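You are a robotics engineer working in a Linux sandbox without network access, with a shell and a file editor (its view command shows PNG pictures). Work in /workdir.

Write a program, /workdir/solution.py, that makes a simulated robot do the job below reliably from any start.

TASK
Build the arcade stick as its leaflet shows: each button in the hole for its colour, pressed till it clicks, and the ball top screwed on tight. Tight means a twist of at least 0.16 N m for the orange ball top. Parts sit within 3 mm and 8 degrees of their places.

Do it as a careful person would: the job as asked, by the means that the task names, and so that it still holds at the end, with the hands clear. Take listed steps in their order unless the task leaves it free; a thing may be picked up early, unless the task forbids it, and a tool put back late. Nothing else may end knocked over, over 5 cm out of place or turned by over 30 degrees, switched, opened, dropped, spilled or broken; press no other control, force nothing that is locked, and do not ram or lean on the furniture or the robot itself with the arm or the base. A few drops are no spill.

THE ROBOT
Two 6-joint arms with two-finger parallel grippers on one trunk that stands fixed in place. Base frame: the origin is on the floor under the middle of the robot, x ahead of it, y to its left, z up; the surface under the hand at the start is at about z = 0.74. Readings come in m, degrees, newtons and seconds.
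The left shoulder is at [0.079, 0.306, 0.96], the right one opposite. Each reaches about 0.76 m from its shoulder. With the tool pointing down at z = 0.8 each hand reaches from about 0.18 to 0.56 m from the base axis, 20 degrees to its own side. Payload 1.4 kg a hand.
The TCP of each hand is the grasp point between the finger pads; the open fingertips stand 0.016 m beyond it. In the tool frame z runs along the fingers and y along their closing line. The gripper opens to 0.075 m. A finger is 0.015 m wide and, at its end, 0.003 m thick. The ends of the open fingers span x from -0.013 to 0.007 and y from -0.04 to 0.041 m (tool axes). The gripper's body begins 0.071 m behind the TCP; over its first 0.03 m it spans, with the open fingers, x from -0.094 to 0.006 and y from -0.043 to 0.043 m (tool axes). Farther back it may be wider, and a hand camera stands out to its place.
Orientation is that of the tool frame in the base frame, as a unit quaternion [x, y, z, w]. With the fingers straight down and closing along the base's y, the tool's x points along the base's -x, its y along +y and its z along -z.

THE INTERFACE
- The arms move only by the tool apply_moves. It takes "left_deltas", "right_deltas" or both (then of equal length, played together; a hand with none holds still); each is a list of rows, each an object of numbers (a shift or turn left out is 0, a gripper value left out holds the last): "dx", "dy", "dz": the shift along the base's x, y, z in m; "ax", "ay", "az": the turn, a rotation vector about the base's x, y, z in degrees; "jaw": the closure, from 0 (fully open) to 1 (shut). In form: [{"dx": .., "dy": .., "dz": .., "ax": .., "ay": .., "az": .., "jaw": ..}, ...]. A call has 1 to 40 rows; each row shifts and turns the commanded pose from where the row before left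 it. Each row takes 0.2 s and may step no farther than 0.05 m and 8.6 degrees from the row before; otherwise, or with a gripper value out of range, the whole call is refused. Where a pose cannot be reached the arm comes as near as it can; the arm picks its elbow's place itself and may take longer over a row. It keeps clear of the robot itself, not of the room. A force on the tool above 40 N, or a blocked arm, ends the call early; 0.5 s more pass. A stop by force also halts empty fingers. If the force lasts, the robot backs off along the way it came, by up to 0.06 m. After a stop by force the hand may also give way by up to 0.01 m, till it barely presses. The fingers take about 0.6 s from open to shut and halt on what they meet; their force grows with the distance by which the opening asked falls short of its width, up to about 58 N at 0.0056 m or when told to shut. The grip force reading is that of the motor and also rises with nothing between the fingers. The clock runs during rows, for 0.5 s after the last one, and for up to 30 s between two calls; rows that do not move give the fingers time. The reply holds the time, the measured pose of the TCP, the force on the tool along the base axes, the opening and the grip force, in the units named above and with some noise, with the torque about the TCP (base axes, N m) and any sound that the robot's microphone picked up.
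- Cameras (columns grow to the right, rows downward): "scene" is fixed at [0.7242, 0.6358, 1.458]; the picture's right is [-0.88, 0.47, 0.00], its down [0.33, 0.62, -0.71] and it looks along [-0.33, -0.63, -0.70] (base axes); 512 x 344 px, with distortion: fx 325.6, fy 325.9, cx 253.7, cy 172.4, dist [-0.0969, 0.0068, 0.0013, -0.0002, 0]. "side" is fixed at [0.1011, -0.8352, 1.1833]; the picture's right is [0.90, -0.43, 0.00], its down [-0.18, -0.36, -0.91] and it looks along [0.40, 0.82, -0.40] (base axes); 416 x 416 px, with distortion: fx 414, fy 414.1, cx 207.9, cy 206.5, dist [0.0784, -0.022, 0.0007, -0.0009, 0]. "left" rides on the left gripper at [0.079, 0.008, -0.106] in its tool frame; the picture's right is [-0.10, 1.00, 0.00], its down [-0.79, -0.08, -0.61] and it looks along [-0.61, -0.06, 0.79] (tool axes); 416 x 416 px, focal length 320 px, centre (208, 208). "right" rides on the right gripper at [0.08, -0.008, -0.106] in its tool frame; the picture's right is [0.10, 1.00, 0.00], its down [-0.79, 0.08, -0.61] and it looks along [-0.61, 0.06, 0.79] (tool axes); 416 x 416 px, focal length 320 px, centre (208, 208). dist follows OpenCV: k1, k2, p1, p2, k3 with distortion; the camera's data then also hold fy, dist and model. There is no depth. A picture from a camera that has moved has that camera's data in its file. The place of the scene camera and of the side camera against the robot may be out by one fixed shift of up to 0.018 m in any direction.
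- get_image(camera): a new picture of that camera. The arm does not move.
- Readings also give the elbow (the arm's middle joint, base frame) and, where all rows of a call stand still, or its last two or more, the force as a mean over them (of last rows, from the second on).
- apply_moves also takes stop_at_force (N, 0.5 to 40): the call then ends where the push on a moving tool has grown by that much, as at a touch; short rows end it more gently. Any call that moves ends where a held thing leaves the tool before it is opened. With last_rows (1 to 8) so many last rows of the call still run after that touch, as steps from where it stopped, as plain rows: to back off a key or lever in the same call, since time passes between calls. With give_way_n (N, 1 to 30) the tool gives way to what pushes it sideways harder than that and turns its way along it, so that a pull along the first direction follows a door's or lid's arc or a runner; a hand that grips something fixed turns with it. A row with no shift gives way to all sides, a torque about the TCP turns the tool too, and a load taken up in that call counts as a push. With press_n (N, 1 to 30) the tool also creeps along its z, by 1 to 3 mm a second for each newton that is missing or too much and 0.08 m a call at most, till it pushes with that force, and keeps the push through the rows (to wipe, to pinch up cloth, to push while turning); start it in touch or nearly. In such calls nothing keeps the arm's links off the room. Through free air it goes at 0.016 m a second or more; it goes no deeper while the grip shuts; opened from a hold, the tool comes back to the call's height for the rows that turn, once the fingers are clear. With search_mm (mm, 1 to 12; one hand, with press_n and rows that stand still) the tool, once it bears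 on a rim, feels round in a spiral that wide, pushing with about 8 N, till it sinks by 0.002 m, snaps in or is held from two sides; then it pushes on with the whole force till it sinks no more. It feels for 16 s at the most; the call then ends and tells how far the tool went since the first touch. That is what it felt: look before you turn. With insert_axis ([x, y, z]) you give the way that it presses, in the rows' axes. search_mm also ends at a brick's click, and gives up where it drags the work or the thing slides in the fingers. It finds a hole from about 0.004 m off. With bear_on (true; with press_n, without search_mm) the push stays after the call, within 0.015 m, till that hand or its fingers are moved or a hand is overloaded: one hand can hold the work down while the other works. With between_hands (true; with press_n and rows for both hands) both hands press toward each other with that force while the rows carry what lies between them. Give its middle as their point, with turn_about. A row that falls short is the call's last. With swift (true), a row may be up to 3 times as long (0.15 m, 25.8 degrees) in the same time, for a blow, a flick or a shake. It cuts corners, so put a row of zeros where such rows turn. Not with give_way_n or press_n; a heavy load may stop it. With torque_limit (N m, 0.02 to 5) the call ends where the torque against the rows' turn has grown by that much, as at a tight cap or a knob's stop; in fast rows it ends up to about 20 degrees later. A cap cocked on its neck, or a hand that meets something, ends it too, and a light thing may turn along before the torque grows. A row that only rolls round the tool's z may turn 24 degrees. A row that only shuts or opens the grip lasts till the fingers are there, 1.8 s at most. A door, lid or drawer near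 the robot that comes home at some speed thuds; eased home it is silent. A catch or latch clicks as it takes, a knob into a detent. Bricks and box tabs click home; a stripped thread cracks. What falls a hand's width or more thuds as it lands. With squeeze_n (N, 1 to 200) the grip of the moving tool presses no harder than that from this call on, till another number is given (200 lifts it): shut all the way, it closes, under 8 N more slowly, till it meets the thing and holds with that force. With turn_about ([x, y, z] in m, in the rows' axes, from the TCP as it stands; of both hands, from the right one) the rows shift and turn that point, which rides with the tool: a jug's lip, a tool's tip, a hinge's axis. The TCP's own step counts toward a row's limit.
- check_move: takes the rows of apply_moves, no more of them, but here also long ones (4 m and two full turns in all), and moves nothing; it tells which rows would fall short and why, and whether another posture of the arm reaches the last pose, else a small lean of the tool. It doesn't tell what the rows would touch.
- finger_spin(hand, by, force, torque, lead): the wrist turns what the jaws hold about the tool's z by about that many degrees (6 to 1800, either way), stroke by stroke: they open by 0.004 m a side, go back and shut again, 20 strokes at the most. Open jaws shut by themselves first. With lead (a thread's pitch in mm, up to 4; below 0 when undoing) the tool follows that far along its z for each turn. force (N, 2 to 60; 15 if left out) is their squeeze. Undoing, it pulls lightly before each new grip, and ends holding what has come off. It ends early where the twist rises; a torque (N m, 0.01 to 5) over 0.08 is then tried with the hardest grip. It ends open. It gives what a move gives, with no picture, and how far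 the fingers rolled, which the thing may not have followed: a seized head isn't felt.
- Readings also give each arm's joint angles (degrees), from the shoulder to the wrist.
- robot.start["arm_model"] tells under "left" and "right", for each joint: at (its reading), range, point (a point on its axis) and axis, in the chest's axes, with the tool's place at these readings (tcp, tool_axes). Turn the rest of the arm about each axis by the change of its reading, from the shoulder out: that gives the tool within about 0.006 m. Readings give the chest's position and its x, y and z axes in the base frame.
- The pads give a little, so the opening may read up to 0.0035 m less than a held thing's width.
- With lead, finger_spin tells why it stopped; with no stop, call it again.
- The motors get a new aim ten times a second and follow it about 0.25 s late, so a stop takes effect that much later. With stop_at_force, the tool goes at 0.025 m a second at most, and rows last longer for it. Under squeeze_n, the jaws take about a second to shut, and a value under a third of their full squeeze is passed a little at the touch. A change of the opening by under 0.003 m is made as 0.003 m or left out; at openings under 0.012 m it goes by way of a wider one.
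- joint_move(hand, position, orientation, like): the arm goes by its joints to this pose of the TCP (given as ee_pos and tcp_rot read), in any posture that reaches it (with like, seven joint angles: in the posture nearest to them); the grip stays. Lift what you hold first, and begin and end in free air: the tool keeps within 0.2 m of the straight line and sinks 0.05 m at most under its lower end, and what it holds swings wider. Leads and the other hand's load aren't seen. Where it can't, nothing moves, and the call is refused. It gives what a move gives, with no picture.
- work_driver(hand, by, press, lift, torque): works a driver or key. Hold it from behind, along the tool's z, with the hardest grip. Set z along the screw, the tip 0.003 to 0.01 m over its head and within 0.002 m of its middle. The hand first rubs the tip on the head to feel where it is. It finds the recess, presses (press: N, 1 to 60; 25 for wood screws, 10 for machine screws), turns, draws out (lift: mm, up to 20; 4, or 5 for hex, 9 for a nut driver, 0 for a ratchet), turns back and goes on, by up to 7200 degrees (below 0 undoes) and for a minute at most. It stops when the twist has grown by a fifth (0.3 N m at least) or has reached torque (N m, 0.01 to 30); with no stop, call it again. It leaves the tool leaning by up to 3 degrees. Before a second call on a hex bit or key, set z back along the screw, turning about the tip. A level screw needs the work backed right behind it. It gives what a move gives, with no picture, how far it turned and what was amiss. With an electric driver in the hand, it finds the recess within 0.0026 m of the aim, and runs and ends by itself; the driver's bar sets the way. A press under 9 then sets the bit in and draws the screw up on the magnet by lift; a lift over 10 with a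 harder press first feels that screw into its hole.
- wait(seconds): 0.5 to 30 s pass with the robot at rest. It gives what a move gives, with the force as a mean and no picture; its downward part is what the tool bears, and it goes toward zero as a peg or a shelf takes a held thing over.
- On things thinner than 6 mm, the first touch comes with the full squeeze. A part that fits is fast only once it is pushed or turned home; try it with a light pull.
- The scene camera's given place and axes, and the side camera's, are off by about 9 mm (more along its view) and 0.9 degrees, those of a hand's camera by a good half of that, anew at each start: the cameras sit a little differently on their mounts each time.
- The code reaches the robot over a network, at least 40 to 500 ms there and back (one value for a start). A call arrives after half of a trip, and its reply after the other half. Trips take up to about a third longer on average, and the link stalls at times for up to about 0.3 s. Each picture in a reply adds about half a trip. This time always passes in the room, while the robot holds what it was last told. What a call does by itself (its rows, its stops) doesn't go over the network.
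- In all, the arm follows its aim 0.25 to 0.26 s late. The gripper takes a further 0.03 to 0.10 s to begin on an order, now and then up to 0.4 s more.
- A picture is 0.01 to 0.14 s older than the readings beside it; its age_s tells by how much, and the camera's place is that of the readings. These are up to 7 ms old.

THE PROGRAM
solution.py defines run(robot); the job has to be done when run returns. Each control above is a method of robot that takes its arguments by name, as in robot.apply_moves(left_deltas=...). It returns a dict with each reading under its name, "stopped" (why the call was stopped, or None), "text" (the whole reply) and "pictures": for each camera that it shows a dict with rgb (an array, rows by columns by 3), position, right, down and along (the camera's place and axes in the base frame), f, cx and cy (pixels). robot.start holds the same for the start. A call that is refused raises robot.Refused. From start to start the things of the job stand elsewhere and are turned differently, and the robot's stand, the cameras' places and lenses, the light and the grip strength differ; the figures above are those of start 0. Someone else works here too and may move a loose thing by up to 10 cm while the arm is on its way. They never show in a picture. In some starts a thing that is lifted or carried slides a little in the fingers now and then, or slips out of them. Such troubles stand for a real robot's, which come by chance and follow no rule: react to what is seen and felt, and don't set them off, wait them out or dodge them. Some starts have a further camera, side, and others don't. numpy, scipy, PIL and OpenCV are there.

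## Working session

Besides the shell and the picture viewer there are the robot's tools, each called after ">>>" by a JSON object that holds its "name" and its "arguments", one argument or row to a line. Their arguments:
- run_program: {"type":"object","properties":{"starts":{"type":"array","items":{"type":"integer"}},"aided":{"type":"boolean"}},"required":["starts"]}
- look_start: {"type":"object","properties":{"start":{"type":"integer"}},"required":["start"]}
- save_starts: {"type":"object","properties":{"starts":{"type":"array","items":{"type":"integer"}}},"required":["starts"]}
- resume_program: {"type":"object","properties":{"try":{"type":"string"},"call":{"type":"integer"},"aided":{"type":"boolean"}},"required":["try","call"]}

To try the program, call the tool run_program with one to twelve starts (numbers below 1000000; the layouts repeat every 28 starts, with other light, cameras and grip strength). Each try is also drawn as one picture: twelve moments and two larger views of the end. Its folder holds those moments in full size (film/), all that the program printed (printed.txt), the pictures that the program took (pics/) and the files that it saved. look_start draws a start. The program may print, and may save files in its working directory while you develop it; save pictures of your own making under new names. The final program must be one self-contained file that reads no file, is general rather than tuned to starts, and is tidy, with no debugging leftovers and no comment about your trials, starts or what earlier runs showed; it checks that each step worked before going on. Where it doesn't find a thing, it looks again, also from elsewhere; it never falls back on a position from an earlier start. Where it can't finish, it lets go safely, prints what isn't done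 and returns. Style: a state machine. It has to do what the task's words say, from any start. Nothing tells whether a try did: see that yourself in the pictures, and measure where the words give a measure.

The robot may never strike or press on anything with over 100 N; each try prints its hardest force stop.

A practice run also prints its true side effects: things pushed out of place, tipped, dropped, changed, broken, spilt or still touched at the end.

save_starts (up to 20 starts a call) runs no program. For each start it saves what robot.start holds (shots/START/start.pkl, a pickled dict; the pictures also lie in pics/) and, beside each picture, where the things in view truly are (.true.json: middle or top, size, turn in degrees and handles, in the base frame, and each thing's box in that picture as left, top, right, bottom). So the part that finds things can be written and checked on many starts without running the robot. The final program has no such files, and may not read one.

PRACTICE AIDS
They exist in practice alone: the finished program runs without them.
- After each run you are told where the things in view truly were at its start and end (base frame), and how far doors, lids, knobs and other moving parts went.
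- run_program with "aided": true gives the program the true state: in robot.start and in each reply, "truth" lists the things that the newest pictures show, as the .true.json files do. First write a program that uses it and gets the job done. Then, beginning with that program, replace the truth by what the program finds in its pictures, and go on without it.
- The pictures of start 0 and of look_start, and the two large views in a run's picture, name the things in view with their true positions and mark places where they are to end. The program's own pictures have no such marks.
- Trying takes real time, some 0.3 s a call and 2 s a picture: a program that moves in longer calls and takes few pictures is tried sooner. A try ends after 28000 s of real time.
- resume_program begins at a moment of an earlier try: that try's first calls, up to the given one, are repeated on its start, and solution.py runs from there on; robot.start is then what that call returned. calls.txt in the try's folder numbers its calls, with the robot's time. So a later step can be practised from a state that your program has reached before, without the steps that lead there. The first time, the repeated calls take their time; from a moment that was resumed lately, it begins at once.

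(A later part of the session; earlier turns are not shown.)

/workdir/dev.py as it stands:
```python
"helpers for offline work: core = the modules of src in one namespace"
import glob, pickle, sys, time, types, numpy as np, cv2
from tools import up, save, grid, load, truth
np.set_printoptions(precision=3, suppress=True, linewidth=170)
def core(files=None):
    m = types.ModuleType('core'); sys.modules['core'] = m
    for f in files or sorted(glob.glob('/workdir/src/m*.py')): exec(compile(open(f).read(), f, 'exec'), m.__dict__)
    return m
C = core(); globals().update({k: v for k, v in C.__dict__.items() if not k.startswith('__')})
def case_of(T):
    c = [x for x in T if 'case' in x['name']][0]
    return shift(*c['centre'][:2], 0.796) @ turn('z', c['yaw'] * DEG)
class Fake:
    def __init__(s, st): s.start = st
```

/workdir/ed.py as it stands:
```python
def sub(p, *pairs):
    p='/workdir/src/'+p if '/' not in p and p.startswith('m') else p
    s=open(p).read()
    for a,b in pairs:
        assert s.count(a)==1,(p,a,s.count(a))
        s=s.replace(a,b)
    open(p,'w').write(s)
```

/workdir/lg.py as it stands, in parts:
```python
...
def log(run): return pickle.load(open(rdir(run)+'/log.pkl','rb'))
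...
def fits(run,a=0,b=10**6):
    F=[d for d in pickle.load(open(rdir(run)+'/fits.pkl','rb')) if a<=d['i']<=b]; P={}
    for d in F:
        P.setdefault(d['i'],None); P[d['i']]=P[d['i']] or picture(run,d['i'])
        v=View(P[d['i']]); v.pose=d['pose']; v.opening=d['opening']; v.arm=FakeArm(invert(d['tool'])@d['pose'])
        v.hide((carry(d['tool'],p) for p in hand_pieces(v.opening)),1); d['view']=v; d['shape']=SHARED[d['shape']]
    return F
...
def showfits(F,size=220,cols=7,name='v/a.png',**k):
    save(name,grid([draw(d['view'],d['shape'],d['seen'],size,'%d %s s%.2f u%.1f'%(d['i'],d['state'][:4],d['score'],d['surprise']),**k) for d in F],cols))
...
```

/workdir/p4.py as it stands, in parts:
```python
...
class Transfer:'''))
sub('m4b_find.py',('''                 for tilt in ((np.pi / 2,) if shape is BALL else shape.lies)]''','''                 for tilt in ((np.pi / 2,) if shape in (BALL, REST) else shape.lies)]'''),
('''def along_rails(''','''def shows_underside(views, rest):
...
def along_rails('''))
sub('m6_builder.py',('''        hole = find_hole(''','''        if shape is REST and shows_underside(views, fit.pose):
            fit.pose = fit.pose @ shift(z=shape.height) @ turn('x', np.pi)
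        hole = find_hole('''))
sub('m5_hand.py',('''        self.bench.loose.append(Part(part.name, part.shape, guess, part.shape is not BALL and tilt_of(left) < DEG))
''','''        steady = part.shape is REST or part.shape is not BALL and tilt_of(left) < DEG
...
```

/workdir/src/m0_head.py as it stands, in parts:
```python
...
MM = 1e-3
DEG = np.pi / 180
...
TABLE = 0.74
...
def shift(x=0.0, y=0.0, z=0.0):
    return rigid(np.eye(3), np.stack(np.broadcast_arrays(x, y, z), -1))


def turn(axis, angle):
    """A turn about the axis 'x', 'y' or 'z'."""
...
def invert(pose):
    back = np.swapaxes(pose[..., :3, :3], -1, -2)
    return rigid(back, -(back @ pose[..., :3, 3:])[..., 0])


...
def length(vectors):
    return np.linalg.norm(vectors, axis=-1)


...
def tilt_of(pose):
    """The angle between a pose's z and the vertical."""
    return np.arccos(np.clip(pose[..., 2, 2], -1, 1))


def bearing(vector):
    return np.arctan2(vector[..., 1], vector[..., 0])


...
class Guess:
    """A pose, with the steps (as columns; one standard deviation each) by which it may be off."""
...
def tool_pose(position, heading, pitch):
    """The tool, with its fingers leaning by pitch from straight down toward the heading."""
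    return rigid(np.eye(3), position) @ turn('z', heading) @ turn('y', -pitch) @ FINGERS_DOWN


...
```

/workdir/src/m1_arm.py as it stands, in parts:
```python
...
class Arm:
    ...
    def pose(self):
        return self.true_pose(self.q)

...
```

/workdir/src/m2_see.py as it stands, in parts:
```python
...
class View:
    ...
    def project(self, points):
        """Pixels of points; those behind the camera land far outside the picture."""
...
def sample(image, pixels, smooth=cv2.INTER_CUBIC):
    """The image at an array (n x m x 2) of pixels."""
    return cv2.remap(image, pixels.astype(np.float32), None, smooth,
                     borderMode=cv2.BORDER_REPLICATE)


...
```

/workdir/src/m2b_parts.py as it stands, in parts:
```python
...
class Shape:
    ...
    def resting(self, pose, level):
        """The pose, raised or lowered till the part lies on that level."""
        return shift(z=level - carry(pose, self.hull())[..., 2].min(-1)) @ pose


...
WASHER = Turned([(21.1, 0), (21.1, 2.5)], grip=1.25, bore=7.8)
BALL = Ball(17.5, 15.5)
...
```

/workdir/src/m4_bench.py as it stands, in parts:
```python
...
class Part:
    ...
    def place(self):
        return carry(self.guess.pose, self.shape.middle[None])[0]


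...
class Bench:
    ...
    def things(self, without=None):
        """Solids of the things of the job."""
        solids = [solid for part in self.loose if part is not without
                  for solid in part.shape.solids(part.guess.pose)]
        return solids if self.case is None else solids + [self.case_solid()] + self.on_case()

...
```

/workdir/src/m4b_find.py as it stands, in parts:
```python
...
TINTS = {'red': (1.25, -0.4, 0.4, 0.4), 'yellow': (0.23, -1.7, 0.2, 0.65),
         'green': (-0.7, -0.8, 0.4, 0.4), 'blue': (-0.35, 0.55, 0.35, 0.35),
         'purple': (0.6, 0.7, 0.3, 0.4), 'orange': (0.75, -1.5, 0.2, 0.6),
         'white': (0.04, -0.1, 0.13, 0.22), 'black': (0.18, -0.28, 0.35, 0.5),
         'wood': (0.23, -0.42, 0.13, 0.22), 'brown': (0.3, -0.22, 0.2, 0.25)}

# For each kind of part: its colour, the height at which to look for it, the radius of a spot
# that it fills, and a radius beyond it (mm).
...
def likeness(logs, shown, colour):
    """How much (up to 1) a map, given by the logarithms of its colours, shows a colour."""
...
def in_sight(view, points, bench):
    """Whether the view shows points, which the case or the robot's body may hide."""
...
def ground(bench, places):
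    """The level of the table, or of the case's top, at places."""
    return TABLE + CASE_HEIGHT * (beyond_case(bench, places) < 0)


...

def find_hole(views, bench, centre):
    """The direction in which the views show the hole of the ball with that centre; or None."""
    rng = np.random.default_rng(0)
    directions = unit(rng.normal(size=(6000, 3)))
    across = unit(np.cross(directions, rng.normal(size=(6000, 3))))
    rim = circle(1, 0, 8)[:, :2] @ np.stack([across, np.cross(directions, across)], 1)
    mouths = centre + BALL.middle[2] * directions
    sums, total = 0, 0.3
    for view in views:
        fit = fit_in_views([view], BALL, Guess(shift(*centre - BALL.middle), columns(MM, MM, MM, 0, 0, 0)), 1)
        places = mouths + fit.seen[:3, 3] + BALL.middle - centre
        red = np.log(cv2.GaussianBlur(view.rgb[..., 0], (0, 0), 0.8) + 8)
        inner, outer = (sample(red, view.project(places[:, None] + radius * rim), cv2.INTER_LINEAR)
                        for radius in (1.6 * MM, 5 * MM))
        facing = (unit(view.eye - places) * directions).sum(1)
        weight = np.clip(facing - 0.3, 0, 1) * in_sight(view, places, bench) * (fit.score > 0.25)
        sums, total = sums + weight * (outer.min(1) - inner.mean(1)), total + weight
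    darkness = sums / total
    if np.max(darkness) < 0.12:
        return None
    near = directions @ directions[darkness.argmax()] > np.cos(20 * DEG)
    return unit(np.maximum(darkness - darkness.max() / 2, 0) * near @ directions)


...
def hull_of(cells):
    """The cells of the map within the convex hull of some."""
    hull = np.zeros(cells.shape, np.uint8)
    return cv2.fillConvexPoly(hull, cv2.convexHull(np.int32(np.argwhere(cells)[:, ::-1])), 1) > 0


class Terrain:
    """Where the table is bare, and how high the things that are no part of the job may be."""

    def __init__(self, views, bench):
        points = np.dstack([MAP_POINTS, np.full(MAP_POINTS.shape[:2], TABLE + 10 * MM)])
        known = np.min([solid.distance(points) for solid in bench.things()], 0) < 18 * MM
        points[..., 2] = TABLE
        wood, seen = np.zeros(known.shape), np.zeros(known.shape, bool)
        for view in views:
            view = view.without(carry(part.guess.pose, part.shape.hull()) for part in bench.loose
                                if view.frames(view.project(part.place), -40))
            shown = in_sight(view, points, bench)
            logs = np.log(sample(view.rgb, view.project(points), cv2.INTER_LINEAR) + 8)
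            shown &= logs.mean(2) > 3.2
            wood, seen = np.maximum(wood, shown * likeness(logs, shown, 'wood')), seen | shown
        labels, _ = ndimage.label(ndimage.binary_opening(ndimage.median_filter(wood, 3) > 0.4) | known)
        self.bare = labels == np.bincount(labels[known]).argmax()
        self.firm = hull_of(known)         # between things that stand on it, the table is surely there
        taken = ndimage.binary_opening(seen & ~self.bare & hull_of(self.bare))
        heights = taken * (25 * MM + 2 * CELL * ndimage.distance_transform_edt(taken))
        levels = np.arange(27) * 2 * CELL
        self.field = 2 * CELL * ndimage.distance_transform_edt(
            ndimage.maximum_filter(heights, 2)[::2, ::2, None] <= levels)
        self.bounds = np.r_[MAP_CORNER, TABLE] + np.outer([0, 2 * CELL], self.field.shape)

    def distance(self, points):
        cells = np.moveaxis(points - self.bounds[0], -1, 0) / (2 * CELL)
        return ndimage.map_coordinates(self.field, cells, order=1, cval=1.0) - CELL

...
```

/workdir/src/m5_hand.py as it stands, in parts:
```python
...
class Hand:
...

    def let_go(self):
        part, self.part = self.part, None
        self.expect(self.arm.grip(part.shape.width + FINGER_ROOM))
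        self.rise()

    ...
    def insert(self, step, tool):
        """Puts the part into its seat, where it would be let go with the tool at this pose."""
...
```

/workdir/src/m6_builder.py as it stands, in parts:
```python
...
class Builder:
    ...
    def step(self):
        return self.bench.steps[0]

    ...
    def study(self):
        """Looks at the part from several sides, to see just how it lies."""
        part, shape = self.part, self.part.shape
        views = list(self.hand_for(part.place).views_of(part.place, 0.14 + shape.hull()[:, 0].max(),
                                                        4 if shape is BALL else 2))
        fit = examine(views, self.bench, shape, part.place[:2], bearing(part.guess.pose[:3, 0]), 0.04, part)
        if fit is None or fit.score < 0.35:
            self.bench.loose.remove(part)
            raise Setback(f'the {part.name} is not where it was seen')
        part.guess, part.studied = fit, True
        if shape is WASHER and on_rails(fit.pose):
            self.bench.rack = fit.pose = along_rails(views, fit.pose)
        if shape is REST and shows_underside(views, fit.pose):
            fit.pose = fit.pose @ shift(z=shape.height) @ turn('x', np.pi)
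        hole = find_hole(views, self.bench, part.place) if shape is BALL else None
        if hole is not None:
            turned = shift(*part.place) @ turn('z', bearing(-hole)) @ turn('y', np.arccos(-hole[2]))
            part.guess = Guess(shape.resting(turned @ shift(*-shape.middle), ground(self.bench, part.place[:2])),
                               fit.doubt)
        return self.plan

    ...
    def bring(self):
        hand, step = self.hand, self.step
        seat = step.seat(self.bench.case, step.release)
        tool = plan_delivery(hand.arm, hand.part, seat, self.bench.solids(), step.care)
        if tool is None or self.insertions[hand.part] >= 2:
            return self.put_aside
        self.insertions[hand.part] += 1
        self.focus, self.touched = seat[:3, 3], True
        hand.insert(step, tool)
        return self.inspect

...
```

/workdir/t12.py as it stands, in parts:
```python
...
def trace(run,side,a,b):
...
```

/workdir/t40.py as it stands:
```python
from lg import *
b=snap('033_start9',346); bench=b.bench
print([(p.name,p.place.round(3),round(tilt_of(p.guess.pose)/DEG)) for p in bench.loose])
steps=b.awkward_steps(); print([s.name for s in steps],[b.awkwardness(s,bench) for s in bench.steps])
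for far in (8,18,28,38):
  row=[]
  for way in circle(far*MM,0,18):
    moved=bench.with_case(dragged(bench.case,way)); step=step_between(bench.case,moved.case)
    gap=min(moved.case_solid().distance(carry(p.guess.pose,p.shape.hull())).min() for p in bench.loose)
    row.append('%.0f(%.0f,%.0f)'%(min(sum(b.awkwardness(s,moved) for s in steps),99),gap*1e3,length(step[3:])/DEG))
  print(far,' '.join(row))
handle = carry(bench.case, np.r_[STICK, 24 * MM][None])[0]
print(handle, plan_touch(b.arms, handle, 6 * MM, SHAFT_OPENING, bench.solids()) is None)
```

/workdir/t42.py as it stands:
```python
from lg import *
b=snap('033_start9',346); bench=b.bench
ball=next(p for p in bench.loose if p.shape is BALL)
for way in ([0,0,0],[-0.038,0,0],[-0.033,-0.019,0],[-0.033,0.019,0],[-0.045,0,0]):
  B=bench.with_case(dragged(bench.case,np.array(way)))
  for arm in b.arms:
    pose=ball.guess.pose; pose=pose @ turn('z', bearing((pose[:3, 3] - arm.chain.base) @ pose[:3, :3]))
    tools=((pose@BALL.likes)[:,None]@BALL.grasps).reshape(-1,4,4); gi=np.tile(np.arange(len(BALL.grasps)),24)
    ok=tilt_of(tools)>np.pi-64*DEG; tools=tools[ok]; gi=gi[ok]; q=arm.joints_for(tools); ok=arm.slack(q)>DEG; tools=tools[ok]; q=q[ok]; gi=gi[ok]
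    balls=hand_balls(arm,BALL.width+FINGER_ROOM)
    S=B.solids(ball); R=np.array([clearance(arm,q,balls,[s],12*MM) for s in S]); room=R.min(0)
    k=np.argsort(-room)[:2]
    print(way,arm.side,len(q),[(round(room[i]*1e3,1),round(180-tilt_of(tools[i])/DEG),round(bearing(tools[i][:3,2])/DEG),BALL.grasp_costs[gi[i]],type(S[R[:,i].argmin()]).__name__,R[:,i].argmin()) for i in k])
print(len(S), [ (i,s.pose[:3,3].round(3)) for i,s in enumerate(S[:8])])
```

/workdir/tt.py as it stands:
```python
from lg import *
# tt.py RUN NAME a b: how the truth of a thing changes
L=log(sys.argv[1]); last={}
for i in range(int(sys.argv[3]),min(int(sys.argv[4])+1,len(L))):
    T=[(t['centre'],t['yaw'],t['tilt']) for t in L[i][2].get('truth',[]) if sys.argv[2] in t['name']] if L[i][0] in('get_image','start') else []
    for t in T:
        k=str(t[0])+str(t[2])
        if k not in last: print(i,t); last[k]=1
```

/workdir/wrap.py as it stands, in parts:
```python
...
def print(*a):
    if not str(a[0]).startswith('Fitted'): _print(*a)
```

View /workdir/v/a.png

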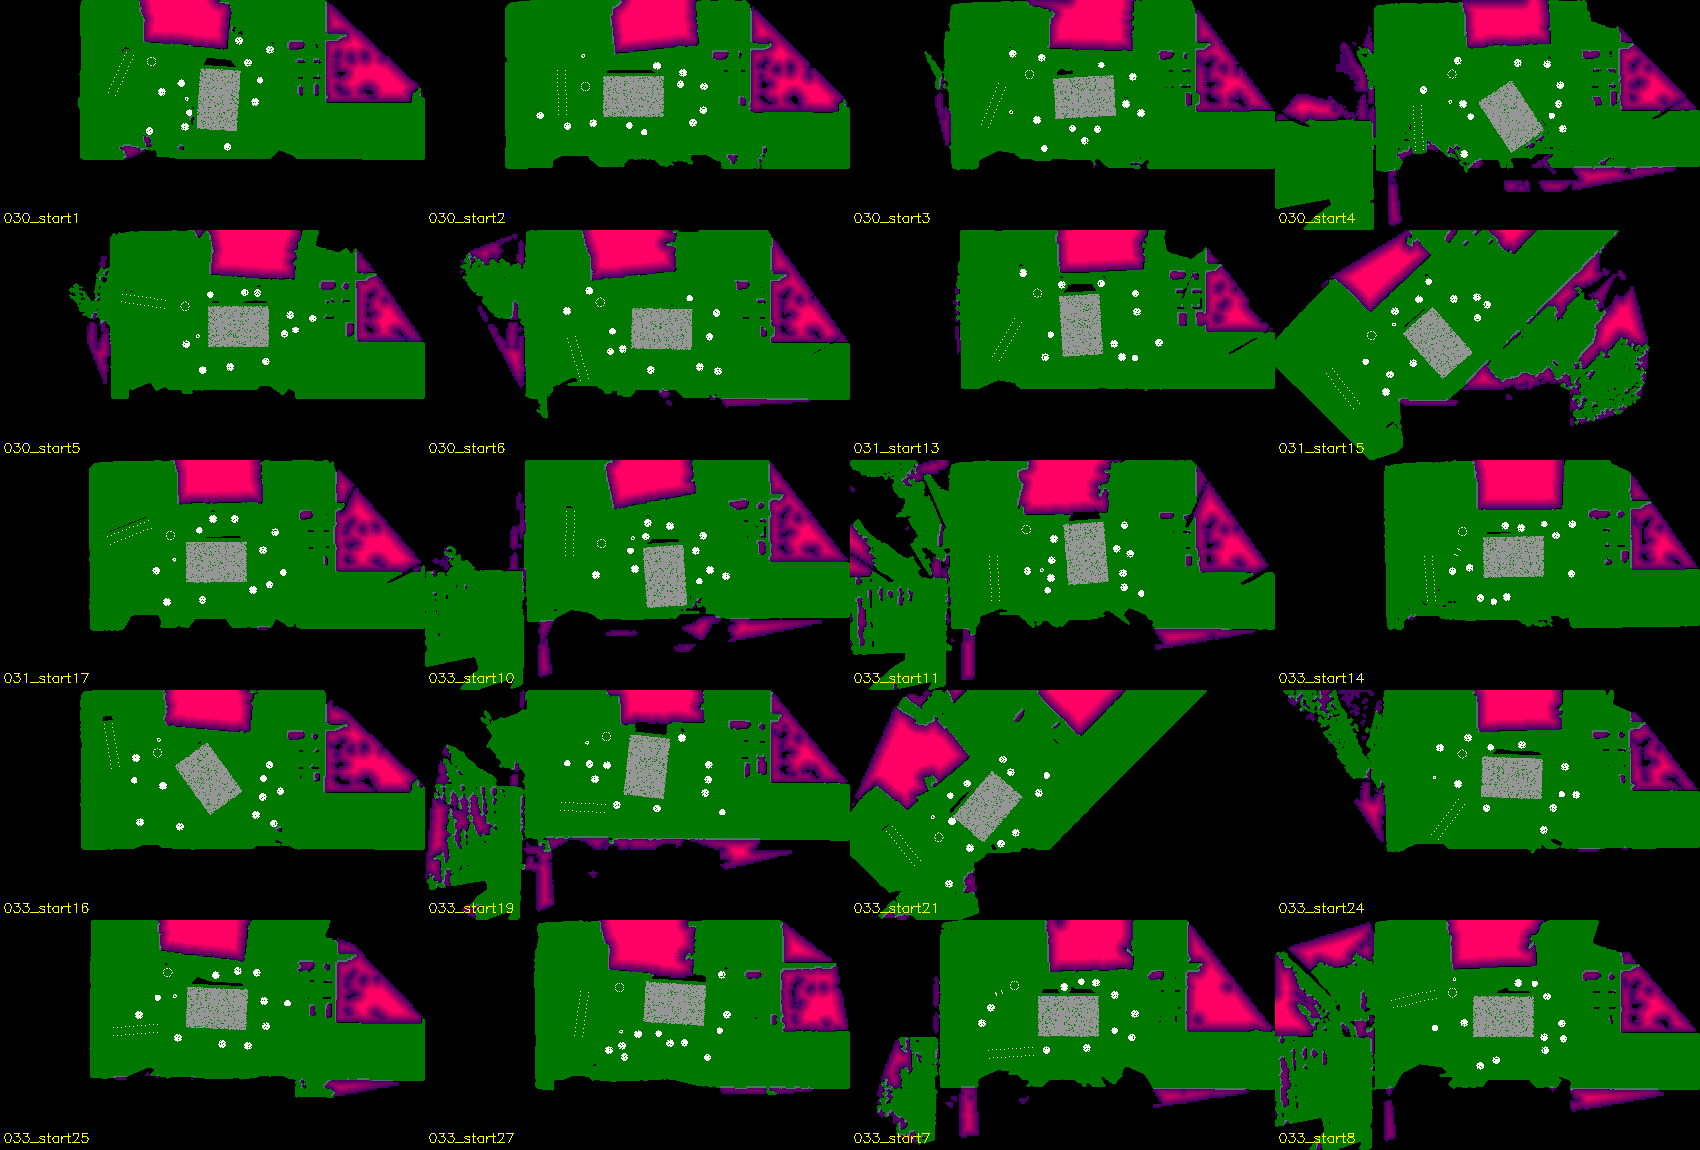

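```bash
cd /workdir && cp -r src old/src_ctx7 && cat > p5.py <<'E'
from ed import sub
sub('m4b_find.py',
('''class Terrain:''','''def colour_cast(views, bench, points):
    """By how much (as logarithms) a camera's views show the wood at these points off its usual colour."""
    logs = np.vstack([np.log(sample(view.rgb, view.project(points)[None])[0] + 8)
                      [in_sight(view, points, bench)] for view in views])
    return np.median(logs - logs[:, 1:2], 0) - np.insert(TINTS['wood'][:2], 1, 0)


class Terrain:'''),
('''        known = np.min([solid.distance(points) for solid in bench.things()], 0) < 18 * MM
        points[..., 2] = TABLE
''','''        room = np.min([solid.distance(points) for solid in bench.things()], 0)
        known = room < 18 * MM
        self.firm = hull_of(known)         # between things that stand on it, the table is surely there
        points[..., 2] = TABLE
        casts = {arm: colour_cast([view for view in views if view.arm is arm], bench, points[self.firm][::7])
                 for arm in {view.arm for view in views}}
'''),
('''            wood, seen = np.maximum(wood, shown * likeness(logs, shown, 'wood')), seen | shown
''','''            wood = np.maximum(wood, shown * likeness(logs - casts[view.arm], shown, 'wood'))
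            seen |= shown
'''),
('''        self.firm = hull_of(known)         # between things that stand on it, the table is surely there
        taken = ndimage.binary_opening(seen & ~self.bare & hull_of(self.bare))
''','''        taken = ndimage.binary_opening(seen & ~self.bare & hull_of(self.bare))
        taken = ndimage.binary_propagation(taken & (room > 60 * MM), mask=taken)       # not mere shadows
'''))
sub('m6_builder.py',
('''        part.guess, part.studied = fit, True
''','''        foot = -part.guess.pose[:3, 2]
        part.guess, part.studied = fit, True
'''),
('''        hole = find_hole(views, self.bench, part.place) if shape is BALL else None
        if hole is not None:
            turned = shift(*part.place) @ turn('z', bearing(-hole)) @ turn('y', np.arccos(-hole[2]))
            part.guess = Guess(shape.resting(turned @ shift(*-shape.middle), ground(self.bench, part.place[:2])),
                               fit.doubt)
''','''        if shape is BALL:
            axis = -find_hole(views, self.bench, part.place, foot)
            turned = turn('z', bearing(axis)) @ turn('y', np.arctan2(length(axis[:2]), axis[2]))
            fit.pose = shape.resting(shift(*part.place) @ turned @ shift(*-shape.middle),
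                                     ground(self.bench, part.place[:2]))
'''),
('''        if tool is None or self.insertions[hand.part] >= 2:
            return self.put_aside
''','''        if self.insertions[hand.part] >= 2 and step.shape is BALL:
            hand.try_other_foot()
        if tool is None or self.insertions[hand.part] >= 2:
            return self.put_aside
'''))
sub('m4b_find.py',
('''def find_hole(views, bench, centre):
    """The direction in which the views show the hole of the ball with that centre; or None."""''',
'''def find_hole(views, bench, centre, expected):
    """The direction of the hole of the ball with that centre: as the views show it, else as expected."""'''),
('''    if np.max(darkness) < 0.12:
        return None
''','''    if np.max(darkness) < 0.12:
        return expected
'''))
sub('m5_hand.py',
('''    def let_go(self):''','''    def try_other_foot(self):
        """Takes another side of the held ball for the one with the hole, which may lie hidden."""
        guess = self.part.guess
        pitch = 45 * DEG * (tilt_of(guess.pose) > np.pi - 22 * DEG)
        guess.pose = shift(*self.part.place) @ invert(tool_pose(np.zeros(3), 0, pitch)) @ shift(*-BALL.middle)

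    def let_go(self):'''))
E
python3 p5.py && grep -n "def sample" -A8 src/m2_see.py && sed -i 's/^RUNS=.*/RUNS=["033_start9","030_start4","030_start1","033_start27","033_start14","033_start21","031_start15","033_start19","033_start11","030_start5","031_start13","033_start7"]/' t44.py && python3 t44.py new
```

```text
90:def sample(image, pixels, smooth=cv2.INTER_CUBIC):
91-    """The image at an array (n x m x 2) of pixels."""
92-    return cv2.remap(image, pixels.astype(np.float32), None, smooth,
93-                     borderMode=cv2.BORDER_REPLICATE)
94-
95-
96-def profiles(image, pixels, normals, offsets):
97-    """The image across edges, at offsets along their normals, averaged a little along the edges."""
98-    across = pixels[:, None] + offsets[..., None] * normals[:, None]
033_start9 [ 0.2 -0.3] [ 0.15 -0.24]
030_start4 [ 0.2  -0.27] [ 0.22 -0.31]
030_start1 [ 0.17 -0.29] [ 0.22 -0.35]
033_start27 [ 0.24 -0.3 ] [ 0.23 -0.31]
033_start14 [ 0.15 -0.32] [ 0.28 -0.4 ]
033_start21 [ 0.27 -0.35] [ 0.24 -0.35]
031_start15 [ 0.25 -0.36] [ 0.21 -0.35]
033_start19 [ 0.26 -0.41] [ 0.27 -0.4 ]
033_start11 [ 0.25 -0.37] [ 0.26 -0.4 ]
030_start5 [ 0.28 -0.4 ] [ 0.29 -0.4 ]
031_start13 [ 0.3  -0.39] [ 0.27 -0.37]
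033_start7 [ 0.27 -0.41] [ 0.27 -0.43]/workdir/src/m4b_find.py:306: RuntimeWarning: invalid value encountered in log
  logs = np.vstack([np.log(sample(view.rgb, view.project(points)[None])[0] + 8)
```

View /workdir/v/a.png

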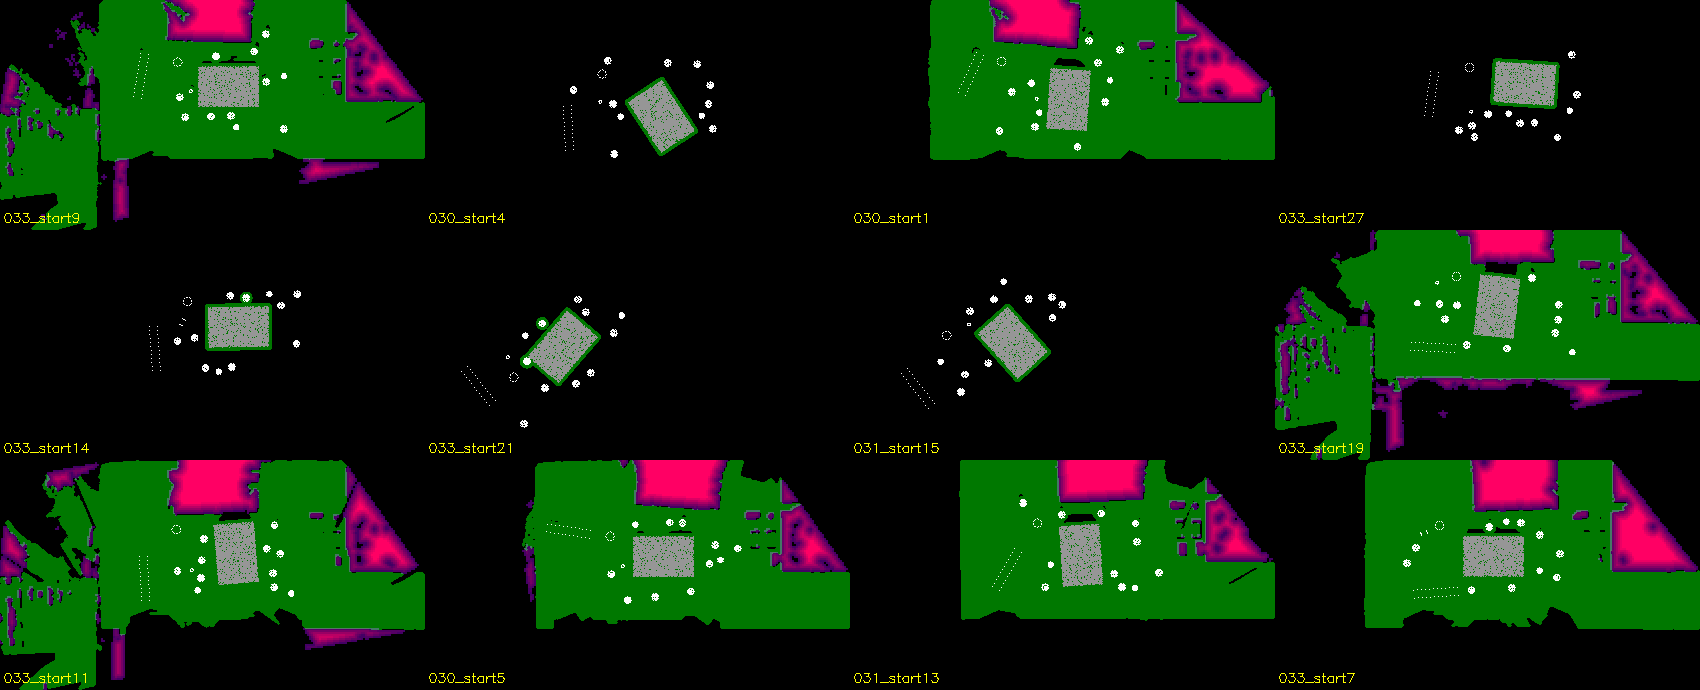

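```bash
cd /workdir && cat > p5.py <<'E'
from ed import sub
sub('m4b_find.py',
('''    logs = np.vstack([np.log(sample(view.rgb, view.project(points)[None])[0] + 8)
                      [in_sight(view, points, bench)] for view in views])
    return np.median(logs - logs[:, 1:2], 0) - np.insert(TINTS['wood'][:2], 1, 0)
''','''    logs = np.vstack([np.log(sample(view.rgb, view.project(points)[None], cv2.INTER_LINEAR)[0] + 8)
                      [in_sight(view, points, bench)] for view in views])
    return np.median(logs - logs[:, 1:2], 0) - LIT_WOOD
'''),
('''# For each kind of part: its colour''','''LIT_WOOD = np.array([0.24, 0, -0.37])      # the table with its sheen, as log(colour / green)

# For each kind of part: its colour'''),
("""'brown': (0.3, -0.22, 0.2, 0.25)}

""","""'brown': (0.3, -0.22, 0.2, 0.25)}
"""))
E
python3 p5.py && python3 t44.py new > /dev/null
```

```text
(no output)
```

View /workdir/v/a.png

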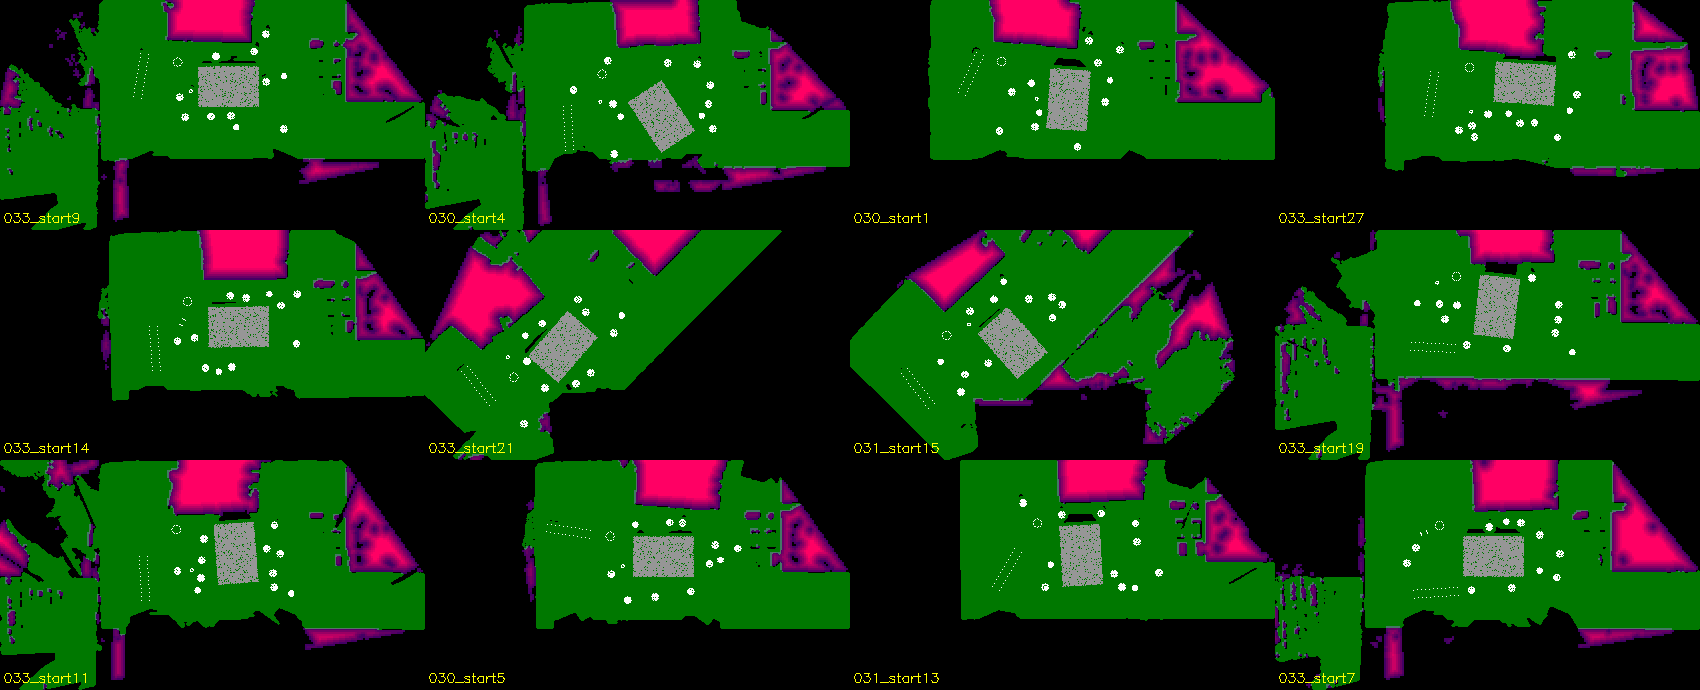

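```bash
cd /workdir && sed -i 's/^b=snap(.033_start9.,346); bench=b.bench/from t44 import stock\nb0,V=stock("033_start9"); b=snap("033_start9",346); bench=b.bench; bench.terrain=Terrain(V,b0.bench)/' t40.py t42.py && python3 t40.py | tail -6; python3 t42.py | cut -c1-150 | head -8
```

```text
['ball top'] [np.float64(0.718973067973085), np.float64(0.5582796474841448), np.float64(inf), np.float64(3.368446053081173)]
8 99(27,2) 99(26,2) 99(24,1) 99(23,1) 99(22,0) 99(23,1) 99(24,1) 99(26,2) 99(28,2) 99(31,2) 99(34,2) 99(36,1) 99(38,1) 99(35,0) 99(33,1) 99(31,1) 99(29,2) 99(27,2)
18 99(18,4) 99(19,3) 99(17,3) 99(14,1) 99(13,0) 99(13,1) 99(16,2) 99(20,3) 99(25,4) 99(31,4) 99(38,4) 99(43,3) 99(43,1) 99(37,0) 99(31,1) 99(26,3) 99(21,3) 99(19,4)
28 99(9,6) 99(11,5) 99(8,4) 99(4,2) 99(3,0) 99(4,2) 99(7,4) 99(13,5) 9(21,6) 7(31,6) 8(40,6) 10(49,4) 99(48,2) 99(39,0) 99(29,2) 99(20,4) 99(14,5) 99(10,6)
38 99(-0,8) 99(3,7) 99(-0,5) 99(-5,3) 99(-7,0) 99(-6,3) 99(-1,5) 9(6,7) 5(17,8) 3(29,8) 3(43,8) 4(55,6) 99(53,3) 99(41,0) 99(27,3) 99(15,6) 99(5,7) 99(0,8)
[0.528 0.015 0.82 ] False
[0, 0, 0] left 153 [(np.float64(-8.9), 52, -58, np.int64(9), 'Solid', np.int64(3)), (np.float64(-9.4), 50, -43, np.int64(9), 'Solid', np.int64(3))]
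[0, 0, 0] right 170 [(np.float64(-17.1), 63, 70, np.int64(2), 'Solid', np.int64(3)), (np.float64(-17.2), 63, 70, np.int64(9), 'Solid', np.int64(3))]
[-0.038, 0, 0] left 153 [(np.float64(11.3), 52, -58, np.int64(9), 'Solid', np.int64(3)), (np.float64(9.6), 55, -58, np.int64(9), 'Solid', np.int64(3))
[-0.038, 0, 0] right 170 [(np.float64(-7.0), 63, 70, np.int64(9), 'Solid', np.int64(0)), (np.float64(-11.7), 63, 70, np.int64(5), 'Solid', np.int64(0)
[-0.033, -0.019, 0] left 153 [(np.float64(9.3), 52, -58, np.int64(9), 'Solid', np.int64(3)), (np.float64(7.4), 52, -58, np.int64(2), 'Solid', np.int64
[-0.033, -0.019, 0] right 170 [(np.float64(-7.0), 63, 70, np.int64(9), 'Solid', np.int64(0)), (np.float64(-11.7), 63, 70, np.int64(5), 'Solid', np.int
[-0.033, 0.019, 0] left 153 [(np.float64(5.0), 52, -58, np.int64(9), 'Solid', np.int64(3)), (np.float64(3.3), 52, -58, np.int64(0), 'Solid', np.int64(
[-0.033, 0.019, 0] right 170 [(np.float64(-7.0), 63, 70, np.int64(9), 'Solid', np.int64(0)), (np.float64(-11.7), 63, 70, np.int64(5), 'Solid', np.int6
```

```bash
cd /workdir && python3 lg.py calls 033_start11 372 412 | cut -c1-150 | grep -v get_image | head -5; grep -n -A8 "=== dust washer" runs/033_start11/trace.txt | grep -v colour | cut -c1-150; cat tr.py | head -20
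```

```text
372 l 6 d [-8.5 20.6 45.3]  p [584.  210.  800.6] F [0.3, -0.6, 0.1] Tz -0.02 w 37.7
373 l 26 d [ -14.9 -331.8   58.7]  p [ 571.9 -120.   866.4] F [-2.0, 2.9, -0.2] Tz -0.01 w 37.7
374 l 7 d [ -2.   -2.1 -15.1]  p [ 569.1 -123.2  853.4] F [-0.2, -0.6, -0.5] Tz -0.01 w 37.7
376 l 11 d [ -0.4   0.  -25.9]  p [ 569.3 -124.5  838.5] F [-2.7, 2.7, 4.5] Tz 0.01 w 37.7
377 l 40 d [-5.   6.1 -0.2]  p [ 568.5 -122.   837.4] F [-0.6, -0.3, 2.2] Tz 0.0 w 37.7
127:357-357 choose 0s  === dust washer 
128-357-363 study 7s 0.06/1.8 0.04/2.1 0.03/0.7 0.11/0.6 0.15/1.8 0.14/0.6 
129-363-363 plan 0s  left cost 20.9 lean 50 direct
133-363-372 pick 6s 0.77/1.4 0.81/1.4 0.59/0.5 
134-372-397 bring 37s 0.54/1.9 0.52/1.8 0.50/1.9 SETBACK the dust washer does not go in
135-397-398 recover 1s  
import sys,glob
# tr.py RUN [before after]: the trace round each setback
run=sys.argv[1]; a,b=(int(sys.argv[2]),int(sys.argv[3])) if len(sys.argv)>2 else (3,3)
for d in sorted(glob.glob('/workdir/runs/%s*'%run)):
    L=[l.rstrip() for l in open(d+'/trace.txt') if ' colour ' not in l or 'False' in l]
    keep=sorted({j for i,l in enumerate(L) if 'SETBACK' in l or 'make_room' in l for j in range(max(i-a,0),min(i+b+1,len(L)))})
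    if keep: print('##',d.split('/')[-1])
    for j in keep: print(('..\n' if j-1 not in keep and j!=keep[0] else '')+L[j][:170])
```

```bash
cd /workdir && cat > t45.py <<'E'
from lg import *
# aim quality at each insertion of washers: truth of the part against the shaft, at the look before feeling
for d in sorted(glob.glob('runs/033_start*')+glob.glob('runs/031_start*')+glob.glob('runs/030_start*')):
    run=d.split('/')[-1]; T=[l for l in open(d+'/trace.txt') if 'colour' not in l]; L=None; out=[]; cur=''
    for l in T:
        if '===' in l: cur=l.split('===')[1].strip()
        if ' plan ' in l and 'lean' in l: lean=l.split('lean')[1].split()[0]
        if ' bring ' in l and sys.argv[1] in cur:
            a,b=map(int,l.split()[0].split('-')); L=L or log(run)
            tl=[t['tilt'] for i in range(a,b) if L[i][0]=='get_image' for t in L[i][2].get('truth',[]) if sys.argv[1].split()[-1] in t['name']][:3]
            out.append('lean %s calls %d tilt %s%s'%(lean,b-a,tl,' FAIL'*('SETBACK' in l)))
    print(run,' | '.join(out))
E
python3 t45.py washer
```

```text
030_start1 lean 25 calls 8 tilt [0]
030_start2 lean 0 calls 10 tilt [0]
030_start3 lean 15 calls 12 tilt [1]
030_start4 lean 10 calls 8 tilt [3]
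030_start5 lean 20 calls 18 tilt [0, 1]
030_start6 lean 20 calls 10 tilt [1]
031_start13 lean 25 calls 8 tilt [1]
031_start14 lean 20 calls 8 tilt [0]
031_start15 lean 0 calls 8 tilt [3]
031_start16 lean 20 calls 8 tilt [0]
031_start17 lean 15 calls 8 tilt [0]
031_start19 
031_start21 
031_start24 lean 30 calls 10 tilt [1]
031_start25 lean 35 calls 10 tilt [0]
031_start27 lean 45 calls 3 tilt [] FAIL | lean 45 calls 4 tilt [180] FAIL | lean 0 calls 8 tilt [177]
031_start7 lean 10 calls 10 tilt [1]
031_start9 
033_start10 lean 0 calls 10 tilt [0]
033_start11 lean 50 calls 25 tilt [0, 1, 1] FAIL | lean 50 calls 18 tilt [0, 1]
033_start14 lean 10 calls 9 tilt [1]
033_start16 lean 20 calls 8 tilt [0]
033_start19 lean 45 calls 8 tilt [0]
033_start21 lean 0 calls 25 tilt [0, 0, 1] FAIL | lean 0 calls 8 tilt [0]
033_start24 lean 30 calls 8 tilt [0]
033_start25 lean 35 calls 8 tilt [0]
033_start27 lean 50 calls 9 tilt [1]
033_start7 lean 10 calls 9 tilt [1]
033_start8 lean 10 calls 8 tilt [0]
033_start9 lean 25 calls 8 tilt [0]
```

```bash
cd /workdir && python3 lg.py calls 033_start21 386 421 | cut -c1-130; python3 tt.py 033_start21 washer 386 421;  python3 tt.py 033_start21 cover 386 421; python3 - <<'E'
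from lg import *
F=fits('033_start21',386,421)+fits('033_start11',372,420)
showfits([d for d in F if d['shape'] is WASHER and d['state']=='bring'],size=330,cols=5,half=110)
E
```

```text
386 l 6 d [ 2.1 -1.5 51.1]  p [218.5 612.7 820.4] F [-0.2, 0.0, -0.1] Tz 0.0 w 38.4
387 l 17 d [  86.9 -168.9   47.8]  p [307.3 446.2 872.2] F [-0.4, -1.0, -0.3] Tz 0.01 w 38.4
388 l 7 d [ -3.1  -1.  -17.3]  p [304.7 444.4 854.1] F [0.4, 0.2, 0.1] Tz 0.01 w 38.4
389 get_image
390 l 9 d [  4.    2.7 -21.5]  p [309.3 447.  840.6] F [0.0, -0.7, 6.3] Tz -0.03 w 38.4
391 l 40 d [ 3.6  0.3 11.3]  p [310.9 446.7 843.3] F [-0.5, 0.0, 0.4] Tz 0.02 w 38.4
392 l 5 d [ -2.2   0.4 -10.7]  p [311.  446.8 840.6] F [-1.0, 0.6, 4.2] Tz 0.02 w 38.4
393 l 40 d [ 2.2 -0.4 10.7]  p [311.4 447.1 843. ] F [0.0, 0.4, -0.5] Tz 0.01 w 38.4
394 l 5 d [ -2.7   0.  -10.4]  p [309.8 447.3 840.5] F [0.3, 0.5, 4.8] Tz -0.01 w 38.4
395 l 7 d [ 2.8 -0.2 34.7]  p [311.3 447.1 865.3] F [0.1, -0.6, -0.7] Tz 0.03 w 38.4
396 l 5 d [ -2.5  -0.1 -10.6]  p [310.7 446.5 859. ] F [-0.4, 0.3, 1.2] Tz 0.0 w 38.4
397 get_image
398 l 11 d [ -1.8   0.8 -26.8]  p [309.  447.5 840.6] F [0.8, -0.4, 6.1] Tz -0.02 w 38.4
399 l 40 d [ 4.5 -0.3 12.7]  p [309.8 446.2 841.9] F [-0.1, 0.2, 0.1] Tz 0.0 w 38.4
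400 l 4 d [-0.9  1.1 -9.7]  p [310.1 447.7 840.6] F [-1.0, -0.3, 4.6] Tz 0.02 w 38.4
401 l 40 d [ 0.9 -1.1  9.7]  p [311.7 447.3 843.2] F [0.3, -0.1, -0.3] Tz -0.01 w 38.4
402 l 5 d [ -2.8   0.  -11. ]  p [310.3 448.  840.5] F [0.3, -0.2, 7.3] Tz 0.03 w 38.4
403 l 8 d [ 2.8 -0.2 35.3]  p [310.5 446.7 864.9] F [0.0, 0.3, -0.2] Tz -0.04 w 38.2
404 l 5 d [ -1.4   0.5 -10.7]  p [311.1 448.5 858.3] F [0.1, -1.1, 0.5] Tz 0.03 w 38.2
405 get_image
406 l 11 d [ -2.3  -0.5 -26.2]  p [309.  448.3 840.5] F [-0.8, -1.3, 8.2] Tz 0.04 w 38.2
407 l 40 d [ 3.5  0.8 12.5]  p [311.5 448.4 843.5] F [-1.1, -1.1, 0.6] Tz -0.03 w 38.2
408 l 5 d [ -2.7  -0.4 -11.4]  p [310.7 448.1 840.7] F [-0.5, 0.1, 5.5] Tz -0.01 w 38.2
409 l 40 d [ 2.7  0.4 11.4]  p [310.8 447.6 842.1] F [-0.1, 0.4, 0.1] Tz 0.04 w 38.2
410 l 5 d [ -2.    0.4 -10. ]  p [311.  448.1 840.4] F [1.2, 0.7, 7.2] Tz -0.01 w 38.2
411 l 7 d [ 2.1 -0.5 34.2]  p [311.4 447.4 864.5] F [-0.1, -0.2, -0.3] Tz 0.0 w 38.2
412 l 6 d [ 2.6 -0.6 37.3]  p [312.8 446.4 901.7] F [0.0, -0.3, -0.9] Tz 0.02 w 38.2
413 l 4 d [ -4.7   1.  -33.4]  p [309.7 447.8 870.7] F [0.3, 0.3, 0.4] Tz 0.0 w 38.2
414 l 7 d [ -2.9   0.5 -15.8]  p [307.4 449.1 857. ] F [0.4, -0.4, -0.5] Tz 0.0 w 38.2
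415 get_image
416 l 10 d [ -0.3   0.4 -24.4]  p [307.  448.8 832.3] F [-0.6, 0.4, 0.4] Tz 0.01 w 38.2
417 l 4 d [ 0.1  0.8 -9. ]  p [308.1 449.9 823.3] F [-1.2, -0.3, 0.5] Tz 0.0 w 38.2
418 l 1 d [4.3 0.  4.5]  p [309.2 449.3 823.8] F [1.1, 0.3, -0.8] Tz -0.02 w 38.2
419 l 1 d [0. 0. 0.] jaw 0.28 p [309.3 449.6 823.9] F [-0.2, 1.0, -0.1] Tz 0.01 w 54.2
420 l 6 d [ 1.6 -0.6 50.7]  p [311.1 448.6 874.4] F [0.1, -0.2, -1.0] Tz 0.0 w 54.2
421 get_image
389 ([0.298, 0.444, 0.841], 1.0, 0)
397 ([0.304, 0.447, 0.846], 2.0, 0)
405 ([0.305, 0.448, 0.845], 2.0, 1)
415 ([0.303, 0.447, 0.844], 23.0, 0)
421 ([0.303, 0.448, 0.797], 24.0, 0)
389 ([0.303, 0.448, 0.811], -136.0, 0)
405 ([0.302, 0.448, 0.811], -134.0, 0)
```

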